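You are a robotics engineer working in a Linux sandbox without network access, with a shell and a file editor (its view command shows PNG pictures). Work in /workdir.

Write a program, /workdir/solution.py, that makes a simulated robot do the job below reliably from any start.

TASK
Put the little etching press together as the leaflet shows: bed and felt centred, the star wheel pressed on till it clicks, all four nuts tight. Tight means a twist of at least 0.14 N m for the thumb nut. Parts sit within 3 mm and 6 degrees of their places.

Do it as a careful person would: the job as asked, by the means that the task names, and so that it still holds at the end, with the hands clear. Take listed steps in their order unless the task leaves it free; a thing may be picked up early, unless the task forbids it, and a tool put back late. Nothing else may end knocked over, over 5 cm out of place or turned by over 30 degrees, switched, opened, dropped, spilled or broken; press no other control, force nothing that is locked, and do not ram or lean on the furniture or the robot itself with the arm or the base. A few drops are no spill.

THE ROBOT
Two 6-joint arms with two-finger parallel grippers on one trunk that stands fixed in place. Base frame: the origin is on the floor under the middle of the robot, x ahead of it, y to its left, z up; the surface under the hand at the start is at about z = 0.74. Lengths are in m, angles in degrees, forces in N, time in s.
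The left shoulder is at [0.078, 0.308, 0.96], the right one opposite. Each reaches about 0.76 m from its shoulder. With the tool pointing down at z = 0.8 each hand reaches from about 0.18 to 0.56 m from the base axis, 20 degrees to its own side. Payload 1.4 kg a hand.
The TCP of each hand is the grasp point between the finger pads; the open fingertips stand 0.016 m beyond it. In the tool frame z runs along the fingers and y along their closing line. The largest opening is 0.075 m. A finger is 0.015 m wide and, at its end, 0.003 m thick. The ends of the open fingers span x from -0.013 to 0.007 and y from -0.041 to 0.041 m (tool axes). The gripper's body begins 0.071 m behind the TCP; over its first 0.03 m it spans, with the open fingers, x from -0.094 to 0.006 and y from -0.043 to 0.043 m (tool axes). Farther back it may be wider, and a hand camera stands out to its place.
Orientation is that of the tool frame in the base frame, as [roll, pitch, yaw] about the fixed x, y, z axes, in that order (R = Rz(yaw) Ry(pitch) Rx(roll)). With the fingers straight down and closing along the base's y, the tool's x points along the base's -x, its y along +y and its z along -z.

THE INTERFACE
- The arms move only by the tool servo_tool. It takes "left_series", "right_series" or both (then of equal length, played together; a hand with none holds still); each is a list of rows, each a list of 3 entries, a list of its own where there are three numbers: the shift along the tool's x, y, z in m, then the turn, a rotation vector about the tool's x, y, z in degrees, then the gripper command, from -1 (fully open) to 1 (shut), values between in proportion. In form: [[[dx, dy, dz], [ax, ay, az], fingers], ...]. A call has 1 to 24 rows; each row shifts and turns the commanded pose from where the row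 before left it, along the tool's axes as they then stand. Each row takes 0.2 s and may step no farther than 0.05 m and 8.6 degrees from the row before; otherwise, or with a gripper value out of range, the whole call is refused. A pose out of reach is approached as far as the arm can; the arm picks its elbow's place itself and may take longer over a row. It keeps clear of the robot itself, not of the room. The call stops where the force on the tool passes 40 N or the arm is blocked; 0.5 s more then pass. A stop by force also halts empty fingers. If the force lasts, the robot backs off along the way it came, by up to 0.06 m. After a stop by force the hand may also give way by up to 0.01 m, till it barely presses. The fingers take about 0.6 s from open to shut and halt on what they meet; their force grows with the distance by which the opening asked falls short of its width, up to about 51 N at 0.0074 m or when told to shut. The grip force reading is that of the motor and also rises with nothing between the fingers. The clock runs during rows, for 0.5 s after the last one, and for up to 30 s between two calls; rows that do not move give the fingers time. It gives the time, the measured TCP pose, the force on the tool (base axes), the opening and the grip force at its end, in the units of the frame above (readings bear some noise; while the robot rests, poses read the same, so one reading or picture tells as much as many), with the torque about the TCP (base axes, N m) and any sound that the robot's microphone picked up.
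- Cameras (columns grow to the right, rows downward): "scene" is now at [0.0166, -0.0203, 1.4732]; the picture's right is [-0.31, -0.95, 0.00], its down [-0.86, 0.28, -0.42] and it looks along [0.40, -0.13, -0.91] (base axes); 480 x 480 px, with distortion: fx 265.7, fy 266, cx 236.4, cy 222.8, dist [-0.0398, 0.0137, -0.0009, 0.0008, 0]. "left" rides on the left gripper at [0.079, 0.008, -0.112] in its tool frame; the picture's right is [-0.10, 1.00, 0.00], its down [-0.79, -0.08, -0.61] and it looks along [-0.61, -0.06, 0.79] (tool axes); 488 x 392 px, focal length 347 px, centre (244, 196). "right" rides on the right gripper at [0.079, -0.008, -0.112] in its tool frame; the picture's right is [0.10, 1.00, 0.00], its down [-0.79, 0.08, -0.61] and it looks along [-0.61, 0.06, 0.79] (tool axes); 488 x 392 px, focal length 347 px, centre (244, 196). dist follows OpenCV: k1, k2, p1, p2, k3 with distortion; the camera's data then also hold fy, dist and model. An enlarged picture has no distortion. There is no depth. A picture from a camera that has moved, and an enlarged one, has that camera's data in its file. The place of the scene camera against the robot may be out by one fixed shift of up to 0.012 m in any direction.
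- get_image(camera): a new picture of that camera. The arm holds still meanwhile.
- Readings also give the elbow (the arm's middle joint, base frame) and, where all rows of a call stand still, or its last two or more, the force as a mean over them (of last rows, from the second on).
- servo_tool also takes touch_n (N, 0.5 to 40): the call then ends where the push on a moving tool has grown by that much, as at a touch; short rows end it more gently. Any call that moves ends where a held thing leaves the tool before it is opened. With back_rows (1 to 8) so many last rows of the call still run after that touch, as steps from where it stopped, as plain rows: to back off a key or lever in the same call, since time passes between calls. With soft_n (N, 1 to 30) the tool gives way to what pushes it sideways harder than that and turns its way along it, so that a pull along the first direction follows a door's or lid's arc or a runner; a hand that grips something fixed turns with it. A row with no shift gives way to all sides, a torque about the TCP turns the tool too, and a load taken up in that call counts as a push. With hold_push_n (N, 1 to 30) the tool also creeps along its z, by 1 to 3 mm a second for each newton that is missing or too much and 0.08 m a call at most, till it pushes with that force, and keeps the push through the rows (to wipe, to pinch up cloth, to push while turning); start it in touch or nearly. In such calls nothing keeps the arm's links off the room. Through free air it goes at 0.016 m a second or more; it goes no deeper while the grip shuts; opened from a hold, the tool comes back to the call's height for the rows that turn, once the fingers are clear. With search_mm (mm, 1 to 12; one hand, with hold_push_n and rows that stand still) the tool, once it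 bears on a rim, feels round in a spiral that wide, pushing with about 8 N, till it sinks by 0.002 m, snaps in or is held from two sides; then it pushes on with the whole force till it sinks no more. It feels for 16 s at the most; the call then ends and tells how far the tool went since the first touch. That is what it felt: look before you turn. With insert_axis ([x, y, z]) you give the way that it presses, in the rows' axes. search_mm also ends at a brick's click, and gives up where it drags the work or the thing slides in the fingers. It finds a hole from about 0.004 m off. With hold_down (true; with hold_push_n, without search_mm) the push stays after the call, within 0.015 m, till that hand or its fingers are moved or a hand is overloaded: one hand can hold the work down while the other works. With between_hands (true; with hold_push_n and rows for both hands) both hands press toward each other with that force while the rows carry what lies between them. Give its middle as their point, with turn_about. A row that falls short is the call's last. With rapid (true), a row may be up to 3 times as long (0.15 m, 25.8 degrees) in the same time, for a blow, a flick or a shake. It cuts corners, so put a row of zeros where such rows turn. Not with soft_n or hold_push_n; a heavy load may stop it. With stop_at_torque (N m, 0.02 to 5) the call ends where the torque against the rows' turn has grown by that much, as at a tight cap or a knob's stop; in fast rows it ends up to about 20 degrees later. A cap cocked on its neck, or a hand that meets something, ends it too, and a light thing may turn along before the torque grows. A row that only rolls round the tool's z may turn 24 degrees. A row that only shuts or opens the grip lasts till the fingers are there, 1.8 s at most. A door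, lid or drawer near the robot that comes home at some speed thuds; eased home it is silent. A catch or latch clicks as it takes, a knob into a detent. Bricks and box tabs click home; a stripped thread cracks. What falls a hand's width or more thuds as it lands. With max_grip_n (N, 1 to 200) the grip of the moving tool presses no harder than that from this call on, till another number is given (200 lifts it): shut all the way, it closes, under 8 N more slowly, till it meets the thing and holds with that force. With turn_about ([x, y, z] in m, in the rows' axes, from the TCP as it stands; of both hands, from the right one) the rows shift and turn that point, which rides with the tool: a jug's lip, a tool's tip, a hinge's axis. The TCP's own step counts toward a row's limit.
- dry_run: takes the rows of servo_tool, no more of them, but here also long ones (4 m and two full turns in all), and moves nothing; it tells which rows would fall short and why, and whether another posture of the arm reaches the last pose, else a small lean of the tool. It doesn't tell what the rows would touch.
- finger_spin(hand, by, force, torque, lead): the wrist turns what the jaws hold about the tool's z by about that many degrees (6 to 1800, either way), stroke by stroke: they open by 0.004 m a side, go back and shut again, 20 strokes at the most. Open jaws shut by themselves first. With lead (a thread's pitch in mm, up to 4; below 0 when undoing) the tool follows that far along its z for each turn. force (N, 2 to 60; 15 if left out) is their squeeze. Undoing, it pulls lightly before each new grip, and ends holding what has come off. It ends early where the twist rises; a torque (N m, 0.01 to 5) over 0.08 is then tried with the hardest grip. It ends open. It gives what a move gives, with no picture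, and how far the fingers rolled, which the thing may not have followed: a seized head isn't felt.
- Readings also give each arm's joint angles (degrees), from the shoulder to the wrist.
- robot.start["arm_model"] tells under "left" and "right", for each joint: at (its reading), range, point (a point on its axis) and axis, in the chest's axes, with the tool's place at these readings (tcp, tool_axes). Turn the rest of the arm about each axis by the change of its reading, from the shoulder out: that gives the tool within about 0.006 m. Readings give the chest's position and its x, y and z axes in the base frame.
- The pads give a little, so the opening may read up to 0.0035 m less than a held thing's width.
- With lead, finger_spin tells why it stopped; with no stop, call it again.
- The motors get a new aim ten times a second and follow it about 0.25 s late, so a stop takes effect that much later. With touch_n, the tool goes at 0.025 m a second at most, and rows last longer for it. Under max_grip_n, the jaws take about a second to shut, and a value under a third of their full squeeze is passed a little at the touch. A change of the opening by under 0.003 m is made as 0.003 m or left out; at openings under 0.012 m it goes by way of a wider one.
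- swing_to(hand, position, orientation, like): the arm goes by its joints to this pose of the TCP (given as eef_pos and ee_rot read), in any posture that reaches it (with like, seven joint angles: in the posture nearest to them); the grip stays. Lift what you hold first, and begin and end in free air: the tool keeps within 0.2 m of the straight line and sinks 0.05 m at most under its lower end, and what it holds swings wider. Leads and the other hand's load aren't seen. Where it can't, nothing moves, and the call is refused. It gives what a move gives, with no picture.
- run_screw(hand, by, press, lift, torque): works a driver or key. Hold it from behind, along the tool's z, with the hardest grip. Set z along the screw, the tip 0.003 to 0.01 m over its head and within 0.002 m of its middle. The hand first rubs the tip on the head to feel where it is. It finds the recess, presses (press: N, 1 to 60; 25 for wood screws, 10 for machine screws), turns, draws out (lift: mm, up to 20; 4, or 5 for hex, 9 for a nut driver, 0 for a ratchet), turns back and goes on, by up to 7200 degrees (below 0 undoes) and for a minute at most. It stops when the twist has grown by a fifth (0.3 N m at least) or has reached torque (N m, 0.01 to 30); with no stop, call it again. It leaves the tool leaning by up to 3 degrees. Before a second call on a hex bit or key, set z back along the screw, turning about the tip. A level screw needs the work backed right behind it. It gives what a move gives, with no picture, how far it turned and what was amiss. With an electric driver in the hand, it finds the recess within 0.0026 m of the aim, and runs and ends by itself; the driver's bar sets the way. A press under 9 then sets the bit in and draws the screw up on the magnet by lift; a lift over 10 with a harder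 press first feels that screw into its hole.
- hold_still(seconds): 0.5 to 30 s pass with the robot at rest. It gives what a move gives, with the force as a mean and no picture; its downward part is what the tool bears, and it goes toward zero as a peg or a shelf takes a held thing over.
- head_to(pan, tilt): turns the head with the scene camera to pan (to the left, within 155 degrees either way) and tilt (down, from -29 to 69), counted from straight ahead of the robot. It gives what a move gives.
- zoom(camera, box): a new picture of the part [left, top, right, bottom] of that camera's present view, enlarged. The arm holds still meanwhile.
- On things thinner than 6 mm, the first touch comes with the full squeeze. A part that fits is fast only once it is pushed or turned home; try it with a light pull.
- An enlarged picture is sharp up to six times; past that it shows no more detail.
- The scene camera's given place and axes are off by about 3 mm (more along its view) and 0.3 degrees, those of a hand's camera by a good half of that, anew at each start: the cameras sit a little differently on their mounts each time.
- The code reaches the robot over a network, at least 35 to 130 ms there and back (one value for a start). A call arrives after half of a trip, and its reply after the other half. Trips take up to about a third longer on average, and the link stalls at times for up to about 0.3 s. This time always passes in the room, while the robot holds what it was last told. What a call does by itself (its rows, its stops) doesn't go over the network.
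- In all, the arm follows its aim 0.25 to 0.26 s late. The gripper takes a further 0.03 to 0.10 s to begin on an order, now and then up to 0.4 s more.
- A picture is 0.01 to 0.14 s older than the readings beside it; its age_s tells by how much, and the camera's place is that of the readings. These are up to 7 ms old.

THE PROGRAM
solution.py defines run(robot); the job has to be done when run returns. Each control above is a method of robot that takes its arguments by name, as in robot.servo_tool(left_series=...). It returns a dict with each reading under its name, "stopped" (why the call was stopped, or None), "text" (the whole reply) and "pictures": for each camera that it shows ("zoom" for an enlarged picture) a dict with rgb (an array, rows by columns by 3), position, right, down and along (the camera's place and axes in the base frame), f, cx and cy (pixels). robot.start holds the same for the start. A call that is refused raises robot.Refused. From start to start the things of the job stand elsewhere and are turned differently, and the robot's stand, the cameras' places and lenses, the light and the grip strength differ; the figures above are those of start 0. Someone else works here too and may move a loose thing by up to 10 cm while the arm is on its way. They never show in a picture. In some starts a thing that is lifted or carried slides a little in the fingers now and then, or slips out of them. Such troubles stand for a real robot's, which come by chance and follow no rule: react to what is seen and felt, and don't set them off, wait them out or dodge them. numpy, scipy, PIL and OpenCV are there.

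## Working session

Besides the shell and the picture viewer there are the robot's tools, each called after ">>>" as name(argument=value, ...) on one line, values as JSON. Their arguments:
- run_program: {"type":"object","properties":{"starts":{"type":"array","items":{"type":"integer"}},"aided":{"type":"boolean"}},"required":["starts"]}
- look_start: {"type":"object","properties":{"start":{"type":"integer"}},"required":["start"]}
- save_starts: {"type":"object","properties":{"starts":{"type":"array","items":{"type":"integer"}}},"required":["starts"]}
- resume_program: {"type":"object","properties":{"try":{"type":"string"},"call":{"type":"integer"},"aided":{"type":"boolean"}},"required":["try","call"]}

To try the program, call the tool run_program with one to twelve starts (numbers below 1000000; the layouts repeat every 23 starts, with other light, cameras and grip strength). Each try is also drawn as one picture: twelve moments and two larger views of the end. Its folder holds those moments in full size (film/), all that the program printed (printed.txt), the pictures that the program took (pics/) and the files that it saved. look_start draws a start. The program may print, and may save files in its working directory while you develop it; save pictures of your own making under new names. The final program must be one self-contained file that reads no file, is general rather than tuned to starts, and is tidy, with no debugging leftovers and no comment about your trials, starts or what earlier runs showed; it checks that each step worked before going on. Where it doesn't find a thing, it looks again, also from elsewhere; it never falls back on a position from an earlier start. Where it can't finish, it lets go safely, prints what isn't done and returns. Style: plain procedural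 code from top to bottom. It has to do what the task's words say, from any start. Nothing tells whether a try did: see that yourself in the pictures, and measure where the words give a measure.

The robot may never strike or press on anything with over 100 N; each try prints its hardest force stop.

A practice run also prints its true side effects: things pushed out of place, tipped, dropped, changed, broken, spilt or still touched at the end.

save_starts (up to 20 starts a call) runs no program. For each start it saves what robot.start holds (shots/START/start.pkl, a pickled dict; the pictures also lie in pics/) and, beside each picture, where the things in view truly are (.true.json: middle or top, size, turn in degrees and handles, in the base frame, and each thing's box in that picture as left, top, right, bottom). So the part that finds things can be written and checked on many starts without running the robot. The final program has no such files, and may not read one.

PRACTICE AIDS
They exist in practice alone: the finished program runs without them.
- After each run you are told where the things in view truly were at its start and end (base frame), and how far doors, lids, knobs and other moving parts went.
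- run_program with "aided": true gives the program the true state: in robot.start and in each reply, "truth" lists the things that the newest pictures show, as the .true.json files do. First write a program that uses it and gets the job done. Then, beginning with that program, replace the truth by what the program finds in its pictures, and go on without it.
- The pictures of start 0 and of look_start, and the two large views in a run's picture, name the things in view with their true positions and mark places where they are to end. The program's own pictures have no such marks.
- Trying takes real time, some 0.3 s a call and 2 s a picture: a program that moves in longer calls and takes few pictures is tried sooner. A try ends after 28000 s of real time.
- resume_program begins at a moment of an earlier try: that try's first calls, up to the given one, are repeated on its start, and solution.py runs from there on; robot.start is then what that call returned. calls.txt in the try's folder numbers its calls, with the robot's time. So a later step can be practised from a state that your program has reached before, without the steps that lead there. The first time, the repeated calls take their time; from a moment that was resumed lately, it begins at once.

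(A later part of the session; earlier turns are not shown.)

```bash
cd /workdir; cat src/88* src/90* src/87*
```

```text
# ---------------------------------------------------------------- the bed and the felt in the middle

# How far short of an end a finger is set down before it pushes.
SPARE = 5.0


def layers():
    return [part for kind in LAYERS for part in parts_of(kind) if part.seated]


def off_centre():
    """How far the bed and the felt are from the middle of the press, in the base's axes."""
    return np.array([spot(inverse(where(world.base)) @ where(part)) * [1, 1, 0] for part in layers()])


def watch_bed():
    """Look where the bed, which rolls at a touch, and the felt on it are now."""
    bed, felt = layers()
    loosen(bed, 1.3 * LAYER_PLAY)
    loosen(felt, 0.3 * LAYER_PLAY)
    for arm in world.arms:
        park(arm)
    measure(bed, SEATS['bed'][0], [world.scene])
    any(second_look(arm, bed, SEATS['bed'][0]) for arm in world.arms[::1 if spot(where(bed))[1] > 0 else -1])
    log('centre', off_centre().round(1).tolist())


def best_push(part, move, raised_by):
    """The arm, and its tool's pose in the frame of the bed or the felt, with the back of a finger at the end to push."""
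    half, best = part.shape.high, Record(cost=np.inf)
    aside, inward, roll = np.array(list(itertools.product(range(-50, 51, 10), range(-20, 26, 5), SIGNS))).T
    depth = dict(bed=6.0, felt=2.6)[part.kind] - raised_by
    tips = np.c_[half[0] + depth * np.tan((14 + inward).clip(0) * RAD), 0 * aside, half[2] - depth + 6 * np.abs(np.sin(aside * RAD))]
    turned = turn(Z, 180 * (move > 0)) @ shift(tips) @ turn(Y, -inward) @ turn(X, aside) @ pointing(90 * roll)
    for arm, opening in itertools.product(world.arms, (24, 46)):
        tools = turned @ shift(-np.c_[1 + 0 * roll, roll * (opening / 2 + 3), 16 + 0 * roll])
        costs = reach_cost(arm, where(part) @ tools, [25 * Z]) + (inward / dict(bed=15, felt=7)[part.kind]) ** 2
        costs[(inward < 0) & (part.kind == 'felt')] = np.inf
        some = cheapest(costs, 60)
        things = obstacles(arm, layers())
        costs = costs[some] + room_cost(where(part) @ tools[some], np.full(len(some), opening + 2 * abs(move)), things, [20 * Z], 2)
        for i in cheapest(costs, 1):
            best = min(best, Record(cost=costs[i], arm=arm, tool=tools[some[i]], opening=opening), key=lambda push: push.cost)
    if best.cost == np.inf:
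        raise Trouble(f'no way to push the {part.kind}')
    return best


def push_end(part, move, raised_by=0.0):
    """Move the bed or the felt along the press by so many mm: set a finger beside its end, and open the fingers."""
    push, way = best_push(part, move, raised_by), np.sign(move) * X
    arm, narrow, moving = push.arm, push.opening - 2 * SPARE, layers()[:1 + LAYERS.index(part.kind)]

    def look_at_end(share):
        for layer in moving:
            loosen(layer, share * LAYER_PLAY)
        ends = [apply(where(layer), layer.shape.corners[layer.shape.corners @ way < 0]) for layer in layers()]
        look(arm.camera, [world.base] + moving, np.concatenate(ends), 20)

    use(arm)
    set_fingers(arm, narrow, max_grip_n=15)
    travel(arm, hover_above(arm, where(part) @ push.tool, push.opening))
    look_at_end(0.1)
    if not come_down(arm, lifted(where(part) @ push.tool, 22)):
        raise Trouble(f'the fingers do not get to the end of the {part.kind}')
    run_up = plan_run_up(arm, where(part) @ push.tool, Z)
    arrive(arm, lifted(where(part) @ push.tool, 10), run_up)
    look_at_end(0.3)
    goal = spot(part.T) @ way + abs(move)
    arrive(arm, lifted(where(part) @ push.tool, 5), run_up)
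    for count in range(3):
        left = goal - spot(part.T) @ way
        log('push', part.kind, f'left {left:.1f} open {arm.opening:.1f}', between(arm.tool, where(part) @ push.tool).round(1), arm.force)
        if count and not 0.8 < left < abs(move) + 1:
            break
        arrive(arm, where(part) @ push.tool, run_up)
        stay(arm)
        reach = between(arm.tool, where(part) @ push.tool)[:3] @ where(part)[:3, :3] @ way + left + 0.6 * count - 0.4
        log('push reach', round(reach, 1), between(arm.tool, where(part) @ push.tool).round(1))
        for opening in (push.opening + 2 * reach - 3.5, push.opening + 2 * reach, narrow):
            set_fingers(arm, opening)
        part.T = shift(left * way) @ part.T
        look_at_end(0.5)
    withdraw(arm)


def centre_felt():
    """While the felt still lies free, push it to the middle of the bed."""
    felt = layers()[1]
    for raised_by in (0, -0.8, 0.8):
        watch_bed()
        if abs(spot(felt.T)[0]) < 1.2:
            return
        push_end(felt, -spot(felt.T)[0].clip(-8, 8), raised_by)


def centre_bed(within):
    """Unless the bed and the felt are so near to the middle of the press, push the bed until they are."""
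    moves = np.arange(-10, 10.1, 0.1)
    for _ in range(3):
        watch_bed()
        worst = norm(off_centre() + moves[:, None, None] * X).max(1)
        if norm(off_centre()).max() < max(within, worst.min() + 0.5):
            return
        push_end(layers()[0], moves[worst.argmin()])


# ---------------------------------------------------------------- the job

def free_hands():
    """Put down what the hands hold, and take them out of the way."""
    for arm in world.arms:
        if room_along(arm, true_joints(arm)[None])[0] < 12:
            withdraw(arm)
        if arm.load:
            stow(arm)
        park(arm)


def attempt(step, *arguments, tries=6):
    """Run a step, and after each trouble free the hands and run it again; False if it never gets through."""
    for count in range(tries):
        try:
            if count:
                free_hands()
            step(*arguments)
            return True
        except Exception as trouble:
            print('Trouble:', trouble)
    return False


def set_down(arm):
    """Lower a load that finds no better place until it bears on something, and leave it there."""
    feel_toward(arm, lifted(arm.tool, TABLE - apply(where(arm.load), arm.load.shape.corners)[:, 2].min()), 4)
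    let_go(arm, None)
    withdraw(arm)


def undone():
    """What is not done, in words."""
    left = [f'a {kind} is not in its place' for kind in SEATS if open_seats(kind)]
    left += ['the wheel has not clicked'] * (not world.clicked)
    left += [f'the {kind} is not in the middle' for kind, off in zip(LAYERS, off_centre()) if norm(off) > 3]
    return left + ['a nut is not tight' for nut in parts_of('nut') if not nut.tight]


def assemble():
    """Mount the parts in the leaflet's order; False if one does not get to its place."""
    for kind in SEATS:
        if not attempt(mount, kind):
            return False
        if kind == 'felt':
            attempt(centre_felt, tries=2)
    return True


def fasten():
    """Bring the nuts down in stages, so that the bridges stay level, and tighten each of them twice over."""
    for level in (3.0, 1.7, 0.4, None, None):
        for number in range(len(RODS)):
            attempt(screw, number, level)
        if level and level > 1:
            attempt(centre_bed, 1.5, tries=2)
    attempt(watch_bed, tries=2)


def run(robot):
    wake(robot)
    list_parts()
    if attempt(get_ready, tries=3):
        attempt(place_base, tries=4)
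        if assemble():
            fasten()
    if not attempt(free_hands, tries=3):
        for arm in world.arms:
            if arm.load:
                attempt(set_down, arm, tries=1)
    print('Not done: ' + '; '.join(undone()) if undone() else 'The press is put together.')


# ---------------------------------------------------------------- the wheel and the nuts

NUT_WIDTH, NUT_OPENING, PITCH = 23.2, 32.0, 1.0

# The twists (N m) beyond the joints' own drag from which a nut counts as snug and as tight, and the most to give it.
SNUG, TIGHT, MOST_TWIST = 0.08, 0.2, 0.5


def next_brace(arm, aims):
    """The best pose, in the base's frame, to hold the press down in, clear of the other hand's aims; or None.

    Each one that is used makes those like it dearer, for a brace is only asked for again if the last one did not do.
    """
    B, second = where(world.base), shapes_of(other(arm)) + [(gripper_shape(22), T) for T in aims]
    costs = brace_costs(arm, B) + crowding(inverse(B) @ other(arm).tool[None])[:, 0] / 2
    for used in world.braces:
        costs += 25 * np.exp(-(norm(between(used, braces().tools) * [1, 1, 1, 1.5, 1.5, 1]) / 70) ** 2)
    some = cheapest(costs, 120)
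    tools = B @ braces().tools[some]
    shapes = [(gripper_shape(0), tools)] + limbs(arm, solve(arm, tools))[1:]
    room = np.min([clearance(shape, poses, second, 40) for shape, poses in shapes], axis=0)
    for i in cheapest(np.where(room > 8, costs[some] + (40 - room) / 3, np.inf), 1):
        world.braces.append(braces().tools[some[i]])
        return world.braces[-1]


def hold_down(arm, brace):
    """Press the base onto the table with the shut fingers of an empty hand."""
    set_fingers(arm, 0, max_grip_n=15)
    travel(arm, lifted(where(world.base) @ brace, 40))
    look(arm.camera, [world.base] + parts_of('cheek'))
    for height in (25, 7):
        steer(arm, lifted(where(world.base) @ brace, height), 1.5)
    if norm(spot(arm.tool) - spot(lifted(where(world.base) @ brace, 7))) > 5:
        raise Trouble(f'the {arm.name} hand does not get onto the press')
    slide(arm, lifted(arm.tool, -10), 3, touch_n=8)
    if servo([(arm, [arm.aim] * 8)], hold_push_n=25, hold_down=True):
        raise Trouble(f'the {arm.name} hand cannot hold the press down')


def stand_back(arm):
    """Take a hand off the press and out of the way."""
    relax(arm)
    withdraw(arm)
    park(arm)


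def press(arm, most):
    """Push the wheel along its shaft, harder and harder until it clicks, and ease off again.

    Each joint is given its share of the push, so that the soft wrist keeps its angles and the wheel stays straight.
    """
    wrist, start, trim = STIFFNESS < 1, arm.read, np.zeros(6)
    for push in np.arange(6, most + 1, 4):
        trim += 0.8 * (start - arm.read)
        aim = np.where(wrist, start + trim, arm.read) + push * push_lead(arm, arm.read, where(world.base))
        poses = in_rows(arm, [forward(arm, aim)])
        stopped = servo([(arm, poses + poses[-1:] * 2)])
        log('press', push, stopped, 'F', arm.force, 'T', arm.torque, 'moved', (arm.read - start).round(1), 'lead', (aim - arm.read).round(1), between(forward(arm, start), forward(arm, arm.read)).round(1))
        if stopped or world.clicked or norm(spot(forward(arm, arm.read)) - spot(forward(arm, start))) > 25:
            break
    slack = np.where(wrist, start, arm.read - 0.3 * push * push_lead(arm, arm.read, where(world.base)))
    servo([(arm, in_rows(arm, forward(arm, np.linspace(solve(arm, arm.aim), slack, 10)[1:])))])


def press_home(arm, seat):
    """Press the wheel on until it clicks, with the other hand holding the base down if a light push does not do."""
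    helper = other(arm)
    for most in [16] + [42] * 6:
        if world.clicked:
            return
        lead = push_lead(arm, arm.read, where(world.base))
        aims = forward(arm, true_joints(arm) + np.array([[12], [24], [36]]) * lead)
        brace = next_brace(helper, aims) if most > 20 else None
        before = arm.tool
        if brace is None or attempt(hold_down, helper, brace, tries=1):
            press(arm, most)
        moved = between(before, arm.tool) * [1, 1, 0, 0, 0, 1]
        if brace is not None:
            attempt(stand_back, helper, tries=1)
        if norm(moved[:2]) > 9:
            world.base.T = flat(nudge(before, moved) @ inverse(before) @ world.base.T)
        loosen(world.base, six((2 + norm(moved[:2]) / 4, 0.01), (0.01, 1 + abs(moved[5]))))
        after_contact(arm, seat)


def press_again(wheel):
    """Take hold of the wheel on its shaft and press it home."""
    B, T = where(world.base), where(wheel)
    options = [pick for arm in world.arms for pick in picks(arm, wheel, T, grasps('wheel').costs, 100)]
    costs = np.array([pick.own + work_cost(pick.arm, 'wheel', B, inverse(B) @ T @ pick.hold[None])[0] for pick in options])
    for i in cheapest(costs, 1):
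        if grip(wheel, options[i]):
            wheel.seated, seat = False, SEATS['wheel'][0] @ symmetries('wheel', True)
            seat = seat[(seat[:, :3, :3] * (inverse(B) @ T)[:3, :3]).sum((1, 2)).argmax()]
            attempt(press_home, options[i].arm, seat, tries=1)
            release(options[i].arm, Record(seat=seat, number=0))


def round_rod(number, tool, angles):
    """The poses of a tool that turns a nut down its rod by these angles."""
    axis = where(world.base) @ SEATS['nut'][number]
    return axis @ shift(-PITCH / 360 * angles[:, None] * Z) @ turn(Z, -angles) @ inverse(axis) @ tool


def start_thread(arm, number):
    """Turn the nut in the hand onto its rod, and try with a light pull whether its thread has caught."""
    tools = round_rod(number, lifted(arm.tool, -1), np.arange(1, 21) * 7.5)
    free = np.minimum(leeway(arm, tools), leeway(arm, lifted(tools, 25))) > 3
    free &= room_along(arm, solve(arm, tools), 3, False) > 1
    follow(arm, tools[:max(np.r_[free, False].argmin(), 6)])
    relax(arm)
    before, aim = arm.tool, arm.aim
    slide(arm, lifted(before, 9), 3, touch_n=9)
    rise = spot(arm.tool, PINCH)[2] - spot(before, PINCH)[2]
    log('pull', round(rise, 1), arm.force, between(before, arm.tool).round(1))
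    if rise < 4.5:
        servo([(arm, in_rows(arm, [aim]))])
    return rise < 4.5


def stroke_for(nut):
    """The best stroke on a nut: the arm, its tool's first pose in the base's frame and the angle."""
    way, B, best = ways('nut', nut.number), where(world.base), Record(cost=np.inf)
    options = list(itertools.product(world.arms, (30, 60, 90, 120, 150)))
    costs = np.array([work_cost(arm, 'nut', B, way.tools, angle) + 500 / angle for arm, angle in options])
    costs += grasps('nut').costs[way.index] + way.costs / 2
    for k in np.argsort(costs.min(1)):
        arm, angle = options[k]
        for i in cheapest(costs[k], 150):
            if costs[k, i] < best.cost - 0.5:
                tools = B @ about_rod(way.tools[i], np.arange(0, angle + 1, 15))
                room = room_cost(tools, np.full(len(tools), NUT_WIDTH + 2), obstacles(arm, [nut]), [10 * Z]).max()
                best = min(best, Record(cost=costs[k, i] + room, arm=arm, tool=way.tools[i], angle=angle),
                           key=lambda stroke: stroke.cost)
    if best.cost == np.inf:
        raise Trouble('no way to turn a nut')
    return best


def nut_height(nut):
    return height_over(nut, SEATS['nut'][nut.number])


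def at_nut(nut, stroke, angles=0.0):
    """The poses of the tool, so far into a stroke, at a nut as it is seen now."""
    return where(world.base) @ shift(spot(nut.T) - spot(SEATS['nut'][nut.number])) @ about_rod(stroke.tool, angles)


def reach_nut(nut, stroke):
    """Bring the open fingers round a nut on its rod."""
    arm, seat = stroke.arm, SEATS['nut'][nut.number]
    use(arm)
    set_fingers(arm, NUT_OPENING)
    travel(arm, hover_above(arm, at_nut(nut, stroke), NUT_OPENING))
    if not measure(nut, seat, [arm.camera]):
        restart(nut, where(world.base) @ nudge(nut.T, seat_miss(nut, seat) * [1, 1, 0, 1, 1, 0]), six(1.5, (2, 10)), world.base)
        if not second_look(arm, nut, seat):
            unseat(nut)
            nut.found = False
            raise Trouble('a nut has gone from its rod')
        travel(arm, hover_above(arm, at_nut(nut, stroke), NUT_OPENING))
    steer(arm, lifted(at_nut(nut, stroke), 17), 1.5, 1)
    look(arm.camera, [nut])
    steer(arm, lifted(at_nut(nut, stroke), 14), 1.2)
    if feel_toward(arm, at_nut(nut, stroke), 3):
        raise Trouble('the fingers do not get round a nut')


def note_twist(nut, twist):
    """Take in the twist read after a turn; while the nut is still high on its rod, that is the joints' drag."""
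    if nut_height(nut) > 5:
        nut.drags.append(twist)
    nut.twists = nut.twists[-9:] + [twist - np.clip(np.median(nut.drags or [0.09]), 0.03, 0.25)]
    nut.tight = sum(twist > TIGHT for twist in nut.twists) > 1


def last_twist(nut):
    """The greatest of a nut's last twists, for the twist dips where the fingers ride over its corners."""
    return max(nut.twists[-3:], default=0)


def turn_nut(nut, stroke, level, squeeze):
    """Grip a nut and turn it, in smaller steps as its twist grows, till the stroke ends or it is far enough."""
    arm, turned = stroke.arm, 0
    steer(arm, at_nut(nut, stroke), 1.5, 1)
    if norm(between(arm.tool, at_nut(nut, stroke))[:3]) > 9:
        raise Trouble('the fingers have caught on a nut')
    start, lead = arm.tool, between(forward(arm, arm.read), arm.aim)
    arm.fingers = 1.0
    while turned < stroke.angle and not (turned and far_enough(nut, level)):
        step = 7 if last_twist(nut) > SNUG else 26 if nut_height(nut) < 4.2 else 150
        goal = turned + step if turned + step < stroke.angle - 4 else stroke.angle
        tools = round_rod(nut.number, start, np.linspace(turned, goal, int((goal - turned) / 7.6) + 2)[1:])
        stopped = follow(arm, tools, lead, max_grip_n=squeeze, stop_at_torque=MOST_TWIST)
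        miss = between(tools[-1], arm.tool)
        log('stroke', nut.number, 'STOP' if stopped else '-', goal, arm.torque, arm.force, f'open {arm.opening:.1f}', miss.round(1), f'h {nut_height(nut):.2f}')
        if arm.opening < NUT_WIDTH - 4 or norm(miss[:3]) > 8 and not stopped or stopped and 'torque' not in stopped:
            set_fingers(arm, NUT_OPENING)
            raise Trouble('a stroke on a nut went astray')
        note_twist(nut, MOST_TWIST if stopped else arm.torque[2])
        turned = goal - max(miss[5], 0) * bool(stopped)
        if stopped:
            break
    nut.T = nudge(nut.T, -turned * np.r_[PITCH / 360 * Z, Z])
    loosen(nut, six((0.1, 0.3), (0.3, 8)))
    return turned


def far_enough(nut, level):
    """Whether a nut is down to a level (mm over its seat) or snug; with no level, whether it is tight."""
    if level is None:
        return nut.tight
    return nut_height(nut) < level or nut_height(nut) < 5 and last_twist(nut) > SNUG


def screw(number, level):
    """Turn the nut on a rod, stroke by stroke, down to a level or (None) tight."""
    mount('nut')
    nut = next(nut for nut in parts_of('nut') if nut.number == number)
    nut.tight, nut.twists = False, [last_twist(nut)]
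    if far_enough(nut, level):
        return
    stroke = stroke_for(nut)
    arm = stroke.arm
    reach_nut(nut, stroke)
    for count in range(3000 // stroke.angle):
        slipping = count > 0 and np.median(nut.twists) > SNUG
        turned = turn_nut(nut, stroke, level, 42 if slipping else 32)
        if far_enough(nut, level):
            break
        arm.fingers = fingers_for(NUT_OPENING)
        follow(arm, at_nut(nut, stroke, np.linspace(turned, 0, int(turned / 8) + 2)))
        if count % 2 == 0:
            look(arm.camera, [nut])
    relax(arm)
    set_fingers(arm, NUT_OPENING)
    withdraw(arm)
    if not far_enough(nut, level):
        raise Trouble('a nut turns without coming down')
```

```bash
cd /workdir; cat src/10* src/60*
```

```text
"""Put the little etching press together.

Every part has a model made of convex pieces. The models' edges are fitted to the pictures, and one Kalman
filter keeps the poses of all parts together with the errors of both arms and of all cameras. Grasps and paths
are planned against the same models. Lengths are in mm and angles in degrees, except in the calls to the robot.
"""
import functools
import itertools

import cv2
import numpy as np
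from scipy.sparse.csgraph import shortest_path
from scipy.spatial import ConvexHull
from scipy.spatial.transform import Rotation

cv2.setNumThreads(1)
RAD = np.pi / 180
X, Y, Z = np.eye(3)


class Record:
    """Just some named values."""

    def __init__(self, **values):
        self.__dict__.update(values)


class Trouble(Exception):
    """A step did not work out."""


# ---------------------------------------------------------------- poses

def norm(v):
    return np.linalg.norm(v, axis=-1)


def unit(v):
    v = np.asarray(v, float)
    return v / np.maximum(norm(v), 1e-12)[..., None]


def shift(v):
    """The pose (or poses) of a pure translation."""
    v = np.asarray(v, float)
    T = np.zeros(v.shape[:-1] + (4, 4)) + np.eye(4)
    T[..., :3, 3] = v
    return T


def turn(axis, angle=1.0):
    """The pose (or poses) of a pure rotation by the rotation vector axis * angle."""
    v = np.asarray(angle, float)[..., None] * np.asarray(axis, float)
    T = shift(np.zeros(v.shape))
    T[..., :3, :3] = Rotation.from_rotvec(v.reshape(-1, 3), degrees=True).as_matrix().reshape(v.shape + (3,))
    return T


def frame(origin, x, y, z):
    T = shift(origin + 0 * x + 0 * y + 0 * z)
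    T[..., :3, 0], T[..., :3, 1], T[..., :3, 2] = x, y, z
    return T


def inverse(T):
    back = np.zeros(T.shape) + np.eye(4)
    back[..., :3, :3] = np.swapaxes(T[..., :3, :3], -1, -2)
    back[..., :3, 3:] = -back[..., :3, :3] @ T[..., :3, 3:]
    return back


def apply(T, points):
    """Points (n by 3) carried by a pose, or by each of many poses."""
    return points @ np.swapaxes(T[..., :3, :3], -1, -2) + T[..., None, :3, 3]


def spot(T, point=(0, 0, 0)):
    """Where a point given in a frame lies."""
    return T[..., :3, :3] @ np.asarray(point, float) + T[..., :3, 3]


def nudge(T, step):
    """A pose shifted by step[:3] and turned about its own origin by step[3:], both in the outer axes."""
    moved = turn(step[..., 3:]) @ T
    moved[..., :3, 3] = T[..., :3, 3] + step[..., :3]
    return moved


def between(A, B):
    """The step that nudges pose A to pose B."""
    rotation = Rotation.from_matrix(B[..., :3, :3] @ np.swapaxes(A[..., :3, :3], -1, -2))
    return np.concatenate([B[..., :3, 3] - A[..., :3, 3], rotation.as_rotvec(degrees=True)], axis=-1)


def angle_between(a, b):
    return np.arccos(np.clip((unit(a) * unit(b)).sum(-1), -1, 1)) / RAD


def swing(a, b):
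    """The shortest rotation vector that takes direction a to direction b."""
    return unit(np.cross(a + [1e-5, 2e-5, 3e-5], b)) * angle_between(a, b)[..., None]


def across(d):
    """Two unit vectors at right angles to d."""
    a = unit(np.cross(d, Z if abs(d[2]) < 0.9 else X))
    return a, np.cross(d, a)


# ---------------------------------------------------------------- shapes

def prism(outline, low, high, axis=2):
    order = ([2, 0, 1], [0, 2, 1], [0, 1, 2])[axis]
    A, B = (np.array([[a, b, c] for a, b in outline], float)[:, order] for c in (low, high))
    return loft(A, B)


def loft(A, B):
    """The convex piece between two polygons with matching corners."""
    A, B = np.asarray(A, float), np.asarray(B, float)
    lines = [(P[i - 1], P[i]) for P in (A, B) for i in range(len(P))] + list(zip(A, B))
    return dict(lines=lines, ribs=lines, corners=np.r_[A, B])


def box(x0, x1, y0, y1, z0, z1):
    return prism([(x0, y0), (x1, y0), (x1, y1), (x0, y1)], z0, z1)


def circle(centre, axis, radius, count):
    """Points round a circle, and its tangents there."""
    a, b = across(axis)
    t = np.arange(count)[:, None] * 2 * np.pi / count
    return centre + radius * (a * np.cos(t) + b * np.sin(t)), b * np.cos(t) - a * np.sin(t)


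def rod(a, b, radius):
    a, b = np.array(a, float), np.array(b, float)
    axis, count = unit(b - a), 6 if radius < 5 else 12
    A, B = (circle(end, axis, radius, count)[0] for end in (a, b))
    return dict(rods=[(a, b, radius)], rings=[(a, axis, radius), (b, axis, radius)], corners=np.r_[A, B],
                ribs=list(zip(A, B))[::2 if radius < 8 else 1])


def ring(centre, axis, radius):
    """The rim of a hole."""
    return dict(rings=[(np.array(centre, float), axis, radius)])


def ball(centre, radius):
    centre = np.array(centre, float)
    return dict(balls=[(centre, radius)], corners=np.concatenate([circle(centre, d, radius, 8)[0] for d in (X, Y, Z)]))


def along(a, b, step):
    count = max(1, round(norm(b - a) / step))
    return a + (b - a) * ((np.arange(count) + 0.5) / count)[:, None]


def make_shape(pieces, step=1.0):
    """Gather what is needed to draw a shape's edges (sampled every step) and to measure distances to it."""
    def gather(key):
        return [item for piece in pieces for item in piece.get(key, [])]

    edges = [(along(a, b, step), unit(b - a)) for a, b in gather('lines')]
    edges += [circle(c, d, r, max(10, round(2 * np.pi * r / step))) for c, d, r in gather('rings')]
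    hulls = [ConvexHull(piece['corners']).equations for piece in pieces if 'corners' in piece]
    hulls = [planes[np.unique(planes.round(4) + 0, axis=0, return_index=True)[1]] for planes in hulls]
    corners = np.unique(np.array(gather('corners')).round(3), axis=0)
    probes = np.concatenate([corners] + [along(a, b, 5) for a, b in gather('ribs')])
    return Record(points=np.concatenate([p for p, _ in edges]), step=step,
                  tangents=np.concatenate([d + 0 * p for p, d in edges]), rods=gather('rods'), balls=gather('balls'),
                  hulls=hulls, planes=np.concatenate(hulls), starts=np.cumsum([0] + [len(h) for h in hulls[:-1]]),
                  solids=[piece['corners'] for piece in pieces if 'corners' in piece], corners=corners,
                  probes=probes, low=corners.min(0), high=corners.max(0), radius=norm(corners).max())


def outline(shape, eye):
    """Points and tangents of all edges of a shape, with the contours of its round pieces as seen from eye."""
    points, tangents = [shape.points], [shape.tangents]
    for a, b, radius in shape.rods:
        axis = unit(b - a)
        to_eye = eye - a - axis * ((eye - a) @ axis)
        k, out = min(radius / max(norm(to_eye), 1e-6), 0.99), unit(to_eye)
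        for side in (1, -1):
            offset = radius * (out * k + side * np.cross(axis, out) * np.sqrt(1 - k * k))
            points.append(along(a, b, shape.step) + offset)
            tangents.append(axis + 0 * points[-1])
    for centre, radius in shape.balls:
        p, t = circle(centre, unit(eye - centre), radius, round(2 * np.pi * radius / shape.step))
        points.append(p)
        tangents.append(t)
    return np.concatenate(points), np.concatenate(tangents)


def hidden(shape, points, eye, slack=0.12):
    """Whether the shape, shrunk by slack, lies between eye and each point."""
    planes = shape.planes
    at_eye = planes[:, :3] @ eye + planes[:, 3] + slack
    fall = at_eye - (points @ planes[:, :3].T + planes[:, 3] + slack)
    cut = at_eye / np.where(np.abs(fall) < 1e-9, 1e-9, fall)
    entering = fall > -1e-9
    enter = np.maximum.reduceat(np.where(entering, cut, 0), shape.starts, axis=1)
    leave = np.minimum.reduceat(np.where(entering, 1, cut), shape.starts, axis=1)
    return (np.maximum(enter, 0) < np.minimum(leave, 1)).any(1)


def gap(shape, points, most=30.0):
    """The distance of points from a shape (below 0 inside it), up to most."""
    result = np.full(points.shape[:-1], most)
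    near = ((points > shape.low - most) & (points < shape.high + most)).all(-1)
    if near.any():
        close = points[near].T
        result[near] = np.min([(h[:, :3] @ close + h[:, 3:]).max(0) for h in shape.hulls], axis=0).clip(max=most)
    return result


# ---------------------------------------------------------------- room to move

TRUNK = make_shape([box(-80, 110, -560, 560, 700, 900), box(0, 145, -170, 170, 700, 920), rod(900 * Z, 1500 * Z, 55)]
                   + [rod([60, 300 * s, low], [60, 300 * s, high], radius)
                      for s in SIGNS for low, high, radius in ((760, 880, 102), (880, 1010, 72))], 50)


def other(arm):
    return world.arms[arm is world.arms[0]]


def carried(arm):
    """The part in a hand, with all that is mounted on it."""
    return [part for part in world.parts if arm.load and arm.load in (part, part.on)]


def shapes_of(arm):
    return [(gripper_shape(round(arm.opening)), arm.tool)] + limbs(arm, true_joints(arm))


def obstacles(arm, without=()):
    """The shapes and poses of all that an arm has to plan around, but for the table; an empty hand can make way."""
    bodies = [part for part in world.parts if part.found and part not in carried(arm)] + world.boards + world.fixtures
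    things = [(body.shape, where(body)) for body in bodies if body not in without] + [(TRUNK, np.eye(4))]
    return things + (shapes_of(other(arm)) if other(arm).load else [])


def apart(shape, poses, second, T, most):
    """How far a shape at each of the poses is from a second shape at T, up to most."""
    result = np.full(len(poses), float(most))
    M = inverse(T) @ poses
    centres = spot(M, (shape.low + shape.high) / 2)
    outside = np.maximum(second.low - centres, centres - second.high).clip(0)
    near = np.flatnonzero(norm(outside) < norm(shape.high - shape.low) / 2 + most)
    for batch in np.array_split(near, len(near) // 200 + 1) if len(near) else ():
        result[batch] = np.minimum(gap(second, apply(M[batch], shape.corners), most).min(1),
                                   gap(shape, apply(inverse(M[batch]), second.probes), most).min(1))
    return result


def clearance(shape, poses, things, most=15):
    """How far a shape at each of the poses is from the table and from the things, up to most."""
    result = np.minimum(apply(poses, shape.corners)[..., 2].min(1) - TABLE, most)
    for second, T in things:
        alive = np.flatnonzero(result > -3)
        result[alive] = np.minimum(result[alive], apart(shape, poses[alive], second, T, most))
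    return result


def trunk_room(arm, tools, u):
    """How much nearer the robot lets the hand and the wrist come to its trunk, and to postures that it has refused."""
    pitch, heading = u[..., 1:4].sum(-1) * RAD, u[..., 0] * RAD
    wrist = np.stack([np.sin(pitch) * np.cos(heading), np.sin(pitch) * np.sin(heading), np.cos(pitch)], -1)
    points = apply(tools, np.array([[90, 0, -128], [-20, 0, -60], [-44, 0, -195], -HAND]))
    points[..., 3, :] -= WRIST * wrist
    rooms = [2 * np.abs(u - barred)[..., :5].max(-1) - 12 for barred in arm.barred]
    return np.min(rooms + [(gap(TRUNK, points, 112.0) - [33, 92, 33, 66]).min(-1)], axis=0)


def leeway(arm, tools):
    """How many degrees the joints keep from their ends, or how many mm the arm from the trunk, at these poses."""
    u = solve(arm, tools)
    low, high = np.minimum(u, u - arm.error[0]), np.maximum(u, u - arm.error[0])
    ends = np.minimum(np.minimum(low - LOWEST, HIGHEST - high).min(-1), (low[..., 2] - STRAIGHT - 10) / 2)
    return np.minimum(ends, trunk_room(arm, tools, u))


def room_along(arm, joints, most=25, with_load=True):
    """The clearance of the gripper, of what it holds and of the wrist at each of the joint angles."""
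    tools, second = forward(arm, joints), shapes_of(other(arm))
    things = obstacles(arm) + ([] if other(arm).load else second)
    room = clearance(gripper_shape(round(max(arm.opening, opening_of(arm.fingers)))), tools, things, most)
    if arm.load and with_load:
        room = np.minimum(room, clearance(arm.load.shape, tools @ arm.load.T, things, most))
    for shape, poses in limbs(arm, joints)[1:]:
        room = np.minimum(room, clearance(shape, poses, second, most))
    return room


def joint_line(arm, a, b):
    """Joint angles from a to b in steps that each fit a row."""
    travel = norm(np.diff(spot(forward(arm, np.linspace(a, b, 7))), axis=0)).max() * 6
    count = int(max(travel / 22, np.abs(b - a)[[0, 4, 5]].sum() / 7.5, np.abs(b - a).max() / 7.5)) + 1
    return np.linspace(a, b, count + 1)[1:]


def raised(arm, tool, height, inward=0.0):
    """Joint angles for about this pose but higher up and drawn in, leaning outward as far as that needs."""
    out = unit((spot(tool) - SHOULDER * [1, arm.side, 1]) * [1, 1, 0])
    options = np.array([nudge(tool, np.r_[height * Z - (inward + back) * out, np.cross(out, Z) * lean])
                        for back, lean in sorted(itertools.product((0, 15, 30, 60, 90), (0, 6, 12, 20, 30)), key=sum)])
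    good = np.flatnonzero(leeway(arm, options) > 3)
    return solve(arm, options[good[0]]) if len(good) else None


def route(arm, goal):
    """Joint angles along a free way from where the arm is to a pose of the tool."""
    def route_room(joints):
        return np.minimum(room_along(arm, joints), 14 + trunk_room(arm, forward(arm, joints), joints) / 2)

    start, end = true_joints(arm), solve(arm, goal)
    wanted = min(22.0, max(6.0, 0.4 * norm(spot(goal) - spot(arm.tool))))
    at_ends = route_room(np.array([start, end])) - 0.5

    def shortfall(vias):
        stops = [start] + [via for via in vias if via is not None] + [end]
        joints = np.concatenate([joint_line(arm, a, b) for a, b in zip(stops, stops[1:])])
        tips = spot(forward(arm, joints))
        needed = np.minimum(wanted, np.minimum(at_ends[0] + 0.3 * norm(tips - spot(arm.tool)),
                                               at_ends[1] + 0.3 * norm(tips - spot(goal))))
        room = route_room(joints)
        return (needed - room).max() + 100 * (room.min() < min(1, at_ends.min())), joints

    top = max(spot(arm.tool)[2], spot(goal)[2])
    plans = [[]] + [[raised(arm, T, up + level * (top - spot(T)[2])) for T in (arm.tool, goal)]
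                    for up, level in ((30, 0), (30, 1), (70, 1), (120, 1), (170, 1))]
    plans += [[raised(arm, arm.tool, up, inward), raised(arm, arm.tool, 120, inward), raised(arm, goal, 70)]
              for inward in (40, 90) for up in (15, 50)]
    for _ in range(30):
        ups = [raised(arm, T, world.dice.uniform(20, 170)) for T in (arm.tool, goal)]
        middle = (start + end) / 2 + world.dice.normal(size=6) * [12, 12, 12, 12, 12, 20] - [0, 20, 0, 0, 0, 0]
        plans.append([ups[0], middle.clip(LOWEST + 8, HIGHEST - 8), ups[1]])
    best = (np.inf, None)
    for vias in plans:
        best = min(best, shortfall(vias), key=lambda tried: tried[0])
        if best[0] <= 0:
            break
    if best[0] > 17:
        raise Trouble(f'no free way for the {arm.name} arm')
    return best[1]


# ---------------------------------------------------------------- moving

STICTION = np.array([0.17, 0.3, 0.25, 0.5, 0.5, 0.3])


def opening_of(fingers):
    return (1 - fingers) / 2 * WIDEST


def fingers_for(opening):
    return float(np.clip(1 - 2 * opening / WIDEST, -1, 1))


def note_reply(reply):
    for arm in world.arms:
        note_joints(arm, solve(arm, tool_reading(reply, arm)))
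        arm.opening = reply[arm.name + '_opening'] * 1000
        arm.force = np.array(reply.get(arm.name + '_mean force', reply[arm.name + '_force']))
        arm.torque = np.array(reply[arm.name + '_torque'])
    world.clicked |= any('heard' in line and ('snap' in line or 'click' in line) for line in reply['text'].splitlines())
    return reply


def row_between(A, B, fingers):
    step = between(np.eye(4), inverse(A) @ B)
    return [(step[:3] / 1000).tolist(), step[3:].tolist(), float(fingers)]


def nearest_on(path, T):
    """The pose along a path that is nearest to T."""
    shares = np.linspace(0, 1, 21)[:, None]
    poses = np.concatenate([nudge(A, between(A, B) * shares) for A, B in zip(path, path[1:])])
    return poses[norm(between(poses, T)).argmin()]


def servo(aims, **options):
    """Send arms (aims holds pairs of an arm and poses, as the robot reads them) on; say if they were stopped."""
    for first in range(0, len(aims[0][1]), 24):
        paths = [(arm, [arm.aim] + list(poses[first:first + 24])) for arm, poses in aims]
        series = {arm.name + '_series': [row_between(A, B, arm.fingers) for A, B in zip(path, path[1:])]
                  for arm, path in paths}
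        reply = world.robot.servo_tool(**series, **options)
        stopped = reply['stopped'] or ('fell short' if 'short' in reply['text'] else None)
        for arm, path in paths:
            if not stopped and len(path) > 5:
                for u in solve(arm, np.array(path[1:-3])) + arm.read - solve(arm, arm.aim):
                    note_joints(arm, u)
            if stopped and "row's line" in stopped:
                arm.aim = nearest_on(path, tool_reading(reply, arm))
            else:
                arm.aim = tool_reading(reply, arm) if stopped or 'hold_push_n' in options else path[-1]
        note_reply(reply)
        for arm, _ in paths:
            if any(line.startswith(arm.name) and "robot's body" in line for line in reply['text'].splitlines()):
                arm.barred.append(true_joints(arm))
            if arm.load and arm.load is not world.base and arm.opening < arm.gripped - 6:
                lose_load(arm)
        if stopped:
            return stopped
    return None


def lose_load(arm):
    """Note that the part has slipped out of the fingers."""
    part, arm.load = arm.load, None
    restart(part, where(part), six(30, 30))
    part.found = False
    raise Trouble(f'the {part.kind} slipped out of the {arm.name} hand')


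def aims_for(arm, joints):
    """The poses to send so that the joints truly come to these angles."""
    play = np.clip(arm.play + (joints[-1] - joints[max(0, len(joints) - 4)]) / PLAY, -1, 1) if len(joints) > 1 else \
        np.clip(arm.play + (joints[-1] - true_joints(arm)) / PLAY, -1, 1)
    return forward(arm, joints - joint_error(arm, joints, play))


def in_rows(arm, poses):
    """The poses with as many in between as the size of a row calls for."""
    result = [arm.aim]
    for T in poses:
        A, step = result[-1], between(result[-1], T)
        count = int(max(norm(step[:3]) / 45, norm(step[3:]) / 8.4)) + 1
        result += list(nudge(A, step * np.arange(1, count + 1)[:, None] / count))
    return result[1:]


def travel(arm, goal):
    """Bring the tool to a pose by a free way."""
    for _ in range(3):
        if norm(between(forward(arm, arm.read), arm.aim)[:3]) > 15:
            arm.aim = forward(arm, arm.read)
        poses = in_rows(arm, aims_for(arm, route(arm, goal)))
        stopped = servo([(arm, poses + poses[-1:])])
        if not stopped:
            arm.aim = nudge(arm.aim, 0.3 * between(arm.aim, forward(arm, arm.read)))
            return
    raise Trouble(f'the {arm.name} arm was held up: {stopped}')


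def line_of(arm, goal, step):
    """The poses to send for a straight move to goal; they keep the present lead of the aim over the arm."""
    way = between(arm.tool, goal)
    count = int(max(norm(way[:3]) / step, norm(way[3:]) / min(step, 6))) + 1
    joints = solve(arm, nudge(arm.tool, way * np.arange(1, count + 1)[:, None] / count))
    return in_rows(arm, nudge(aims_for(arm, joints), between(forward(arm, arm.read), arm.aim)))


def slide(arm, goal, step=10.0, **options):
    """Move the tool straight to a pose, by so many mm a row; say if it was stopped."""
    poses = line_of(arm, goal, step)
    return servo([(arm, poses + poses[-1:])], **options)


def feel_toward(arm, goal, step, push=11):
    """Move the tool straight toward a pose until it bears on something; say whether it does."""
    way = unit(spot(goal) - spot(arm.tool))
    stopped = slide(arm, goal, step, touch_n=push)
    lag = (spot(goal) - spot(arm.tool)) @ way
    if lag > 5 and not stopped:
        servo([(arm, in_rows(arm, [shift((2 - lag) * way) @ arm.aim]))])
    return lag > (3 if stopped else 5)


def follow(arm, tools, lead=None, **options):
    """Let the fingers obey, then take the tool through poses, with the present or a given lead of the aim."""
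    lead = between(forward(arm, arm.read), arm.aim) if lead is None else lead
    poses = in_rows(arm, nudge(aims_for(arm, solve(arm, tools)), lead))
    return servo([(arm, [arm.aim] + poses + poses[-1:])], **options)


def creep(arm, stops):
    """Take the tool slowly through nearby poses, with each joint's aim ahead of it by its friction."""
    tools = []
    for A, B in zip([arm.tool] + stops, stops):
        count = int(max(norm(between(A, B)[:3]) / 2, norm(between(A, B)[3:]) / 1.5)) + 1
        tools += [*nudge(A, between(A, B) * np.arange(1, count + 1)[:, None] / count), B]
    joints, aims = solve(arm, np.array([arm.tool] + tools)), []
    lead = np.clip(solve(arm, arm.aim) - arm.read, -STICTION, STICTION)
    for before, u in zip(joints, joints[1:]):
        lead = np.clip(lead + 4 * (u - before), -STICTION, STICTION)
        aims.append(u - joint_error(arm, u, lead / STICTION) + lead)
    return servo([(arm, in_rows(arm, forward(arm, np.array(aims))))])


def steer(arm, goal, within=0.8, tries=2):
    """Make small moves until the tool is at a pose, as far as the joint readings can tell."""
    for _ in range(tries):
        miss = between(arm.tool, goal)
        if norm(miss[:3]) < within and norm(miss[3:]) < 2 * within:
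            break
        slide(arm, goal)


def plan_run_up(arm, goal, out):
    """How to come to a pose from a direction so that each joint takes up its friction and play the same way each time."""
    back = solve(arm, shift(10 * out) @ goal) - solve(arm, goal)
    back *= min(1, 2.5 / np.abs(back).max())
    sides = np.where(back < 0, -1, 1)
    return Record(back=sides * np.maximum(np.abs(back), 3 * STICTION + 2 * PLAY), lead=-sides * STICTION, count=0)


def arrive(arm, goal, run_up):
    """Back off and come to a pose, learning how far the joints trail their aims; return by how many mm it is missed."""
    joints = solve(arm, goal) + run_up.back * np.array([1, 1, 0.7, 0.45, 0.25, 0.1, 0, 0])[:, None]
    readings = joints - joint_error(arm, joints, -np.sign(run_up.back))
    stopped = servo([(arm, in_rows(arm, forward(arm, readings + run_up.lead)))])
    if stopped and 'passed its limit' in stopped:
        raise Trouble(f'the {arm.name} hand has met something')
    run_up.count += 1
    aimed = solve(arm, arm.aim)
    arm.aim = forward(arm, aimed - (aimed - arm.read - run_up.lead) / min(run_up.count, 2))
    return norm(between(arm.tool, goal)[:2])


def relax(arm):
    """Take most of the strain out of an arm that bears on something."""
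    strain = between(arm.aim, forward(arm, arm.read))
    if norm(strain[:3]) > 2.5 or norm(strain[3:]) > 1.5:
        poses = in_rows(arm, nudge(arm.aim, strain * np.array([[0.35], [0.7]])))
        servo([(arm, poses)])


def stay(arm):
    """Put the aim where the arm is, or it would sag on toward the aim."""
    servo([(arm, in_rows(arm, [forward(arm, arm.read)]))])


def set_fingers(arm, opening, **options):
    arm.fingers = fingers_for(opening)
    return servo([(arm, [arm.aim])], **options)


def pointing(heading, pitch=0.0):
    """The tool pointing down with its camera behind it, then leaning ahead by pitch and turned to a heading."""
    return turn(Z, heading) @ turn(Y, 180 - np.asarray(pitch))


def park(arm):
    """Take an arm out of the way, to its own side."""
    goal = shift([200, 500 * arm.side, 1010]) @ pointing(40 * arm.side, 10)
    if norm(spot(arm.tool) - spot(goal)) > 30:
        travel(arm, goal)
```

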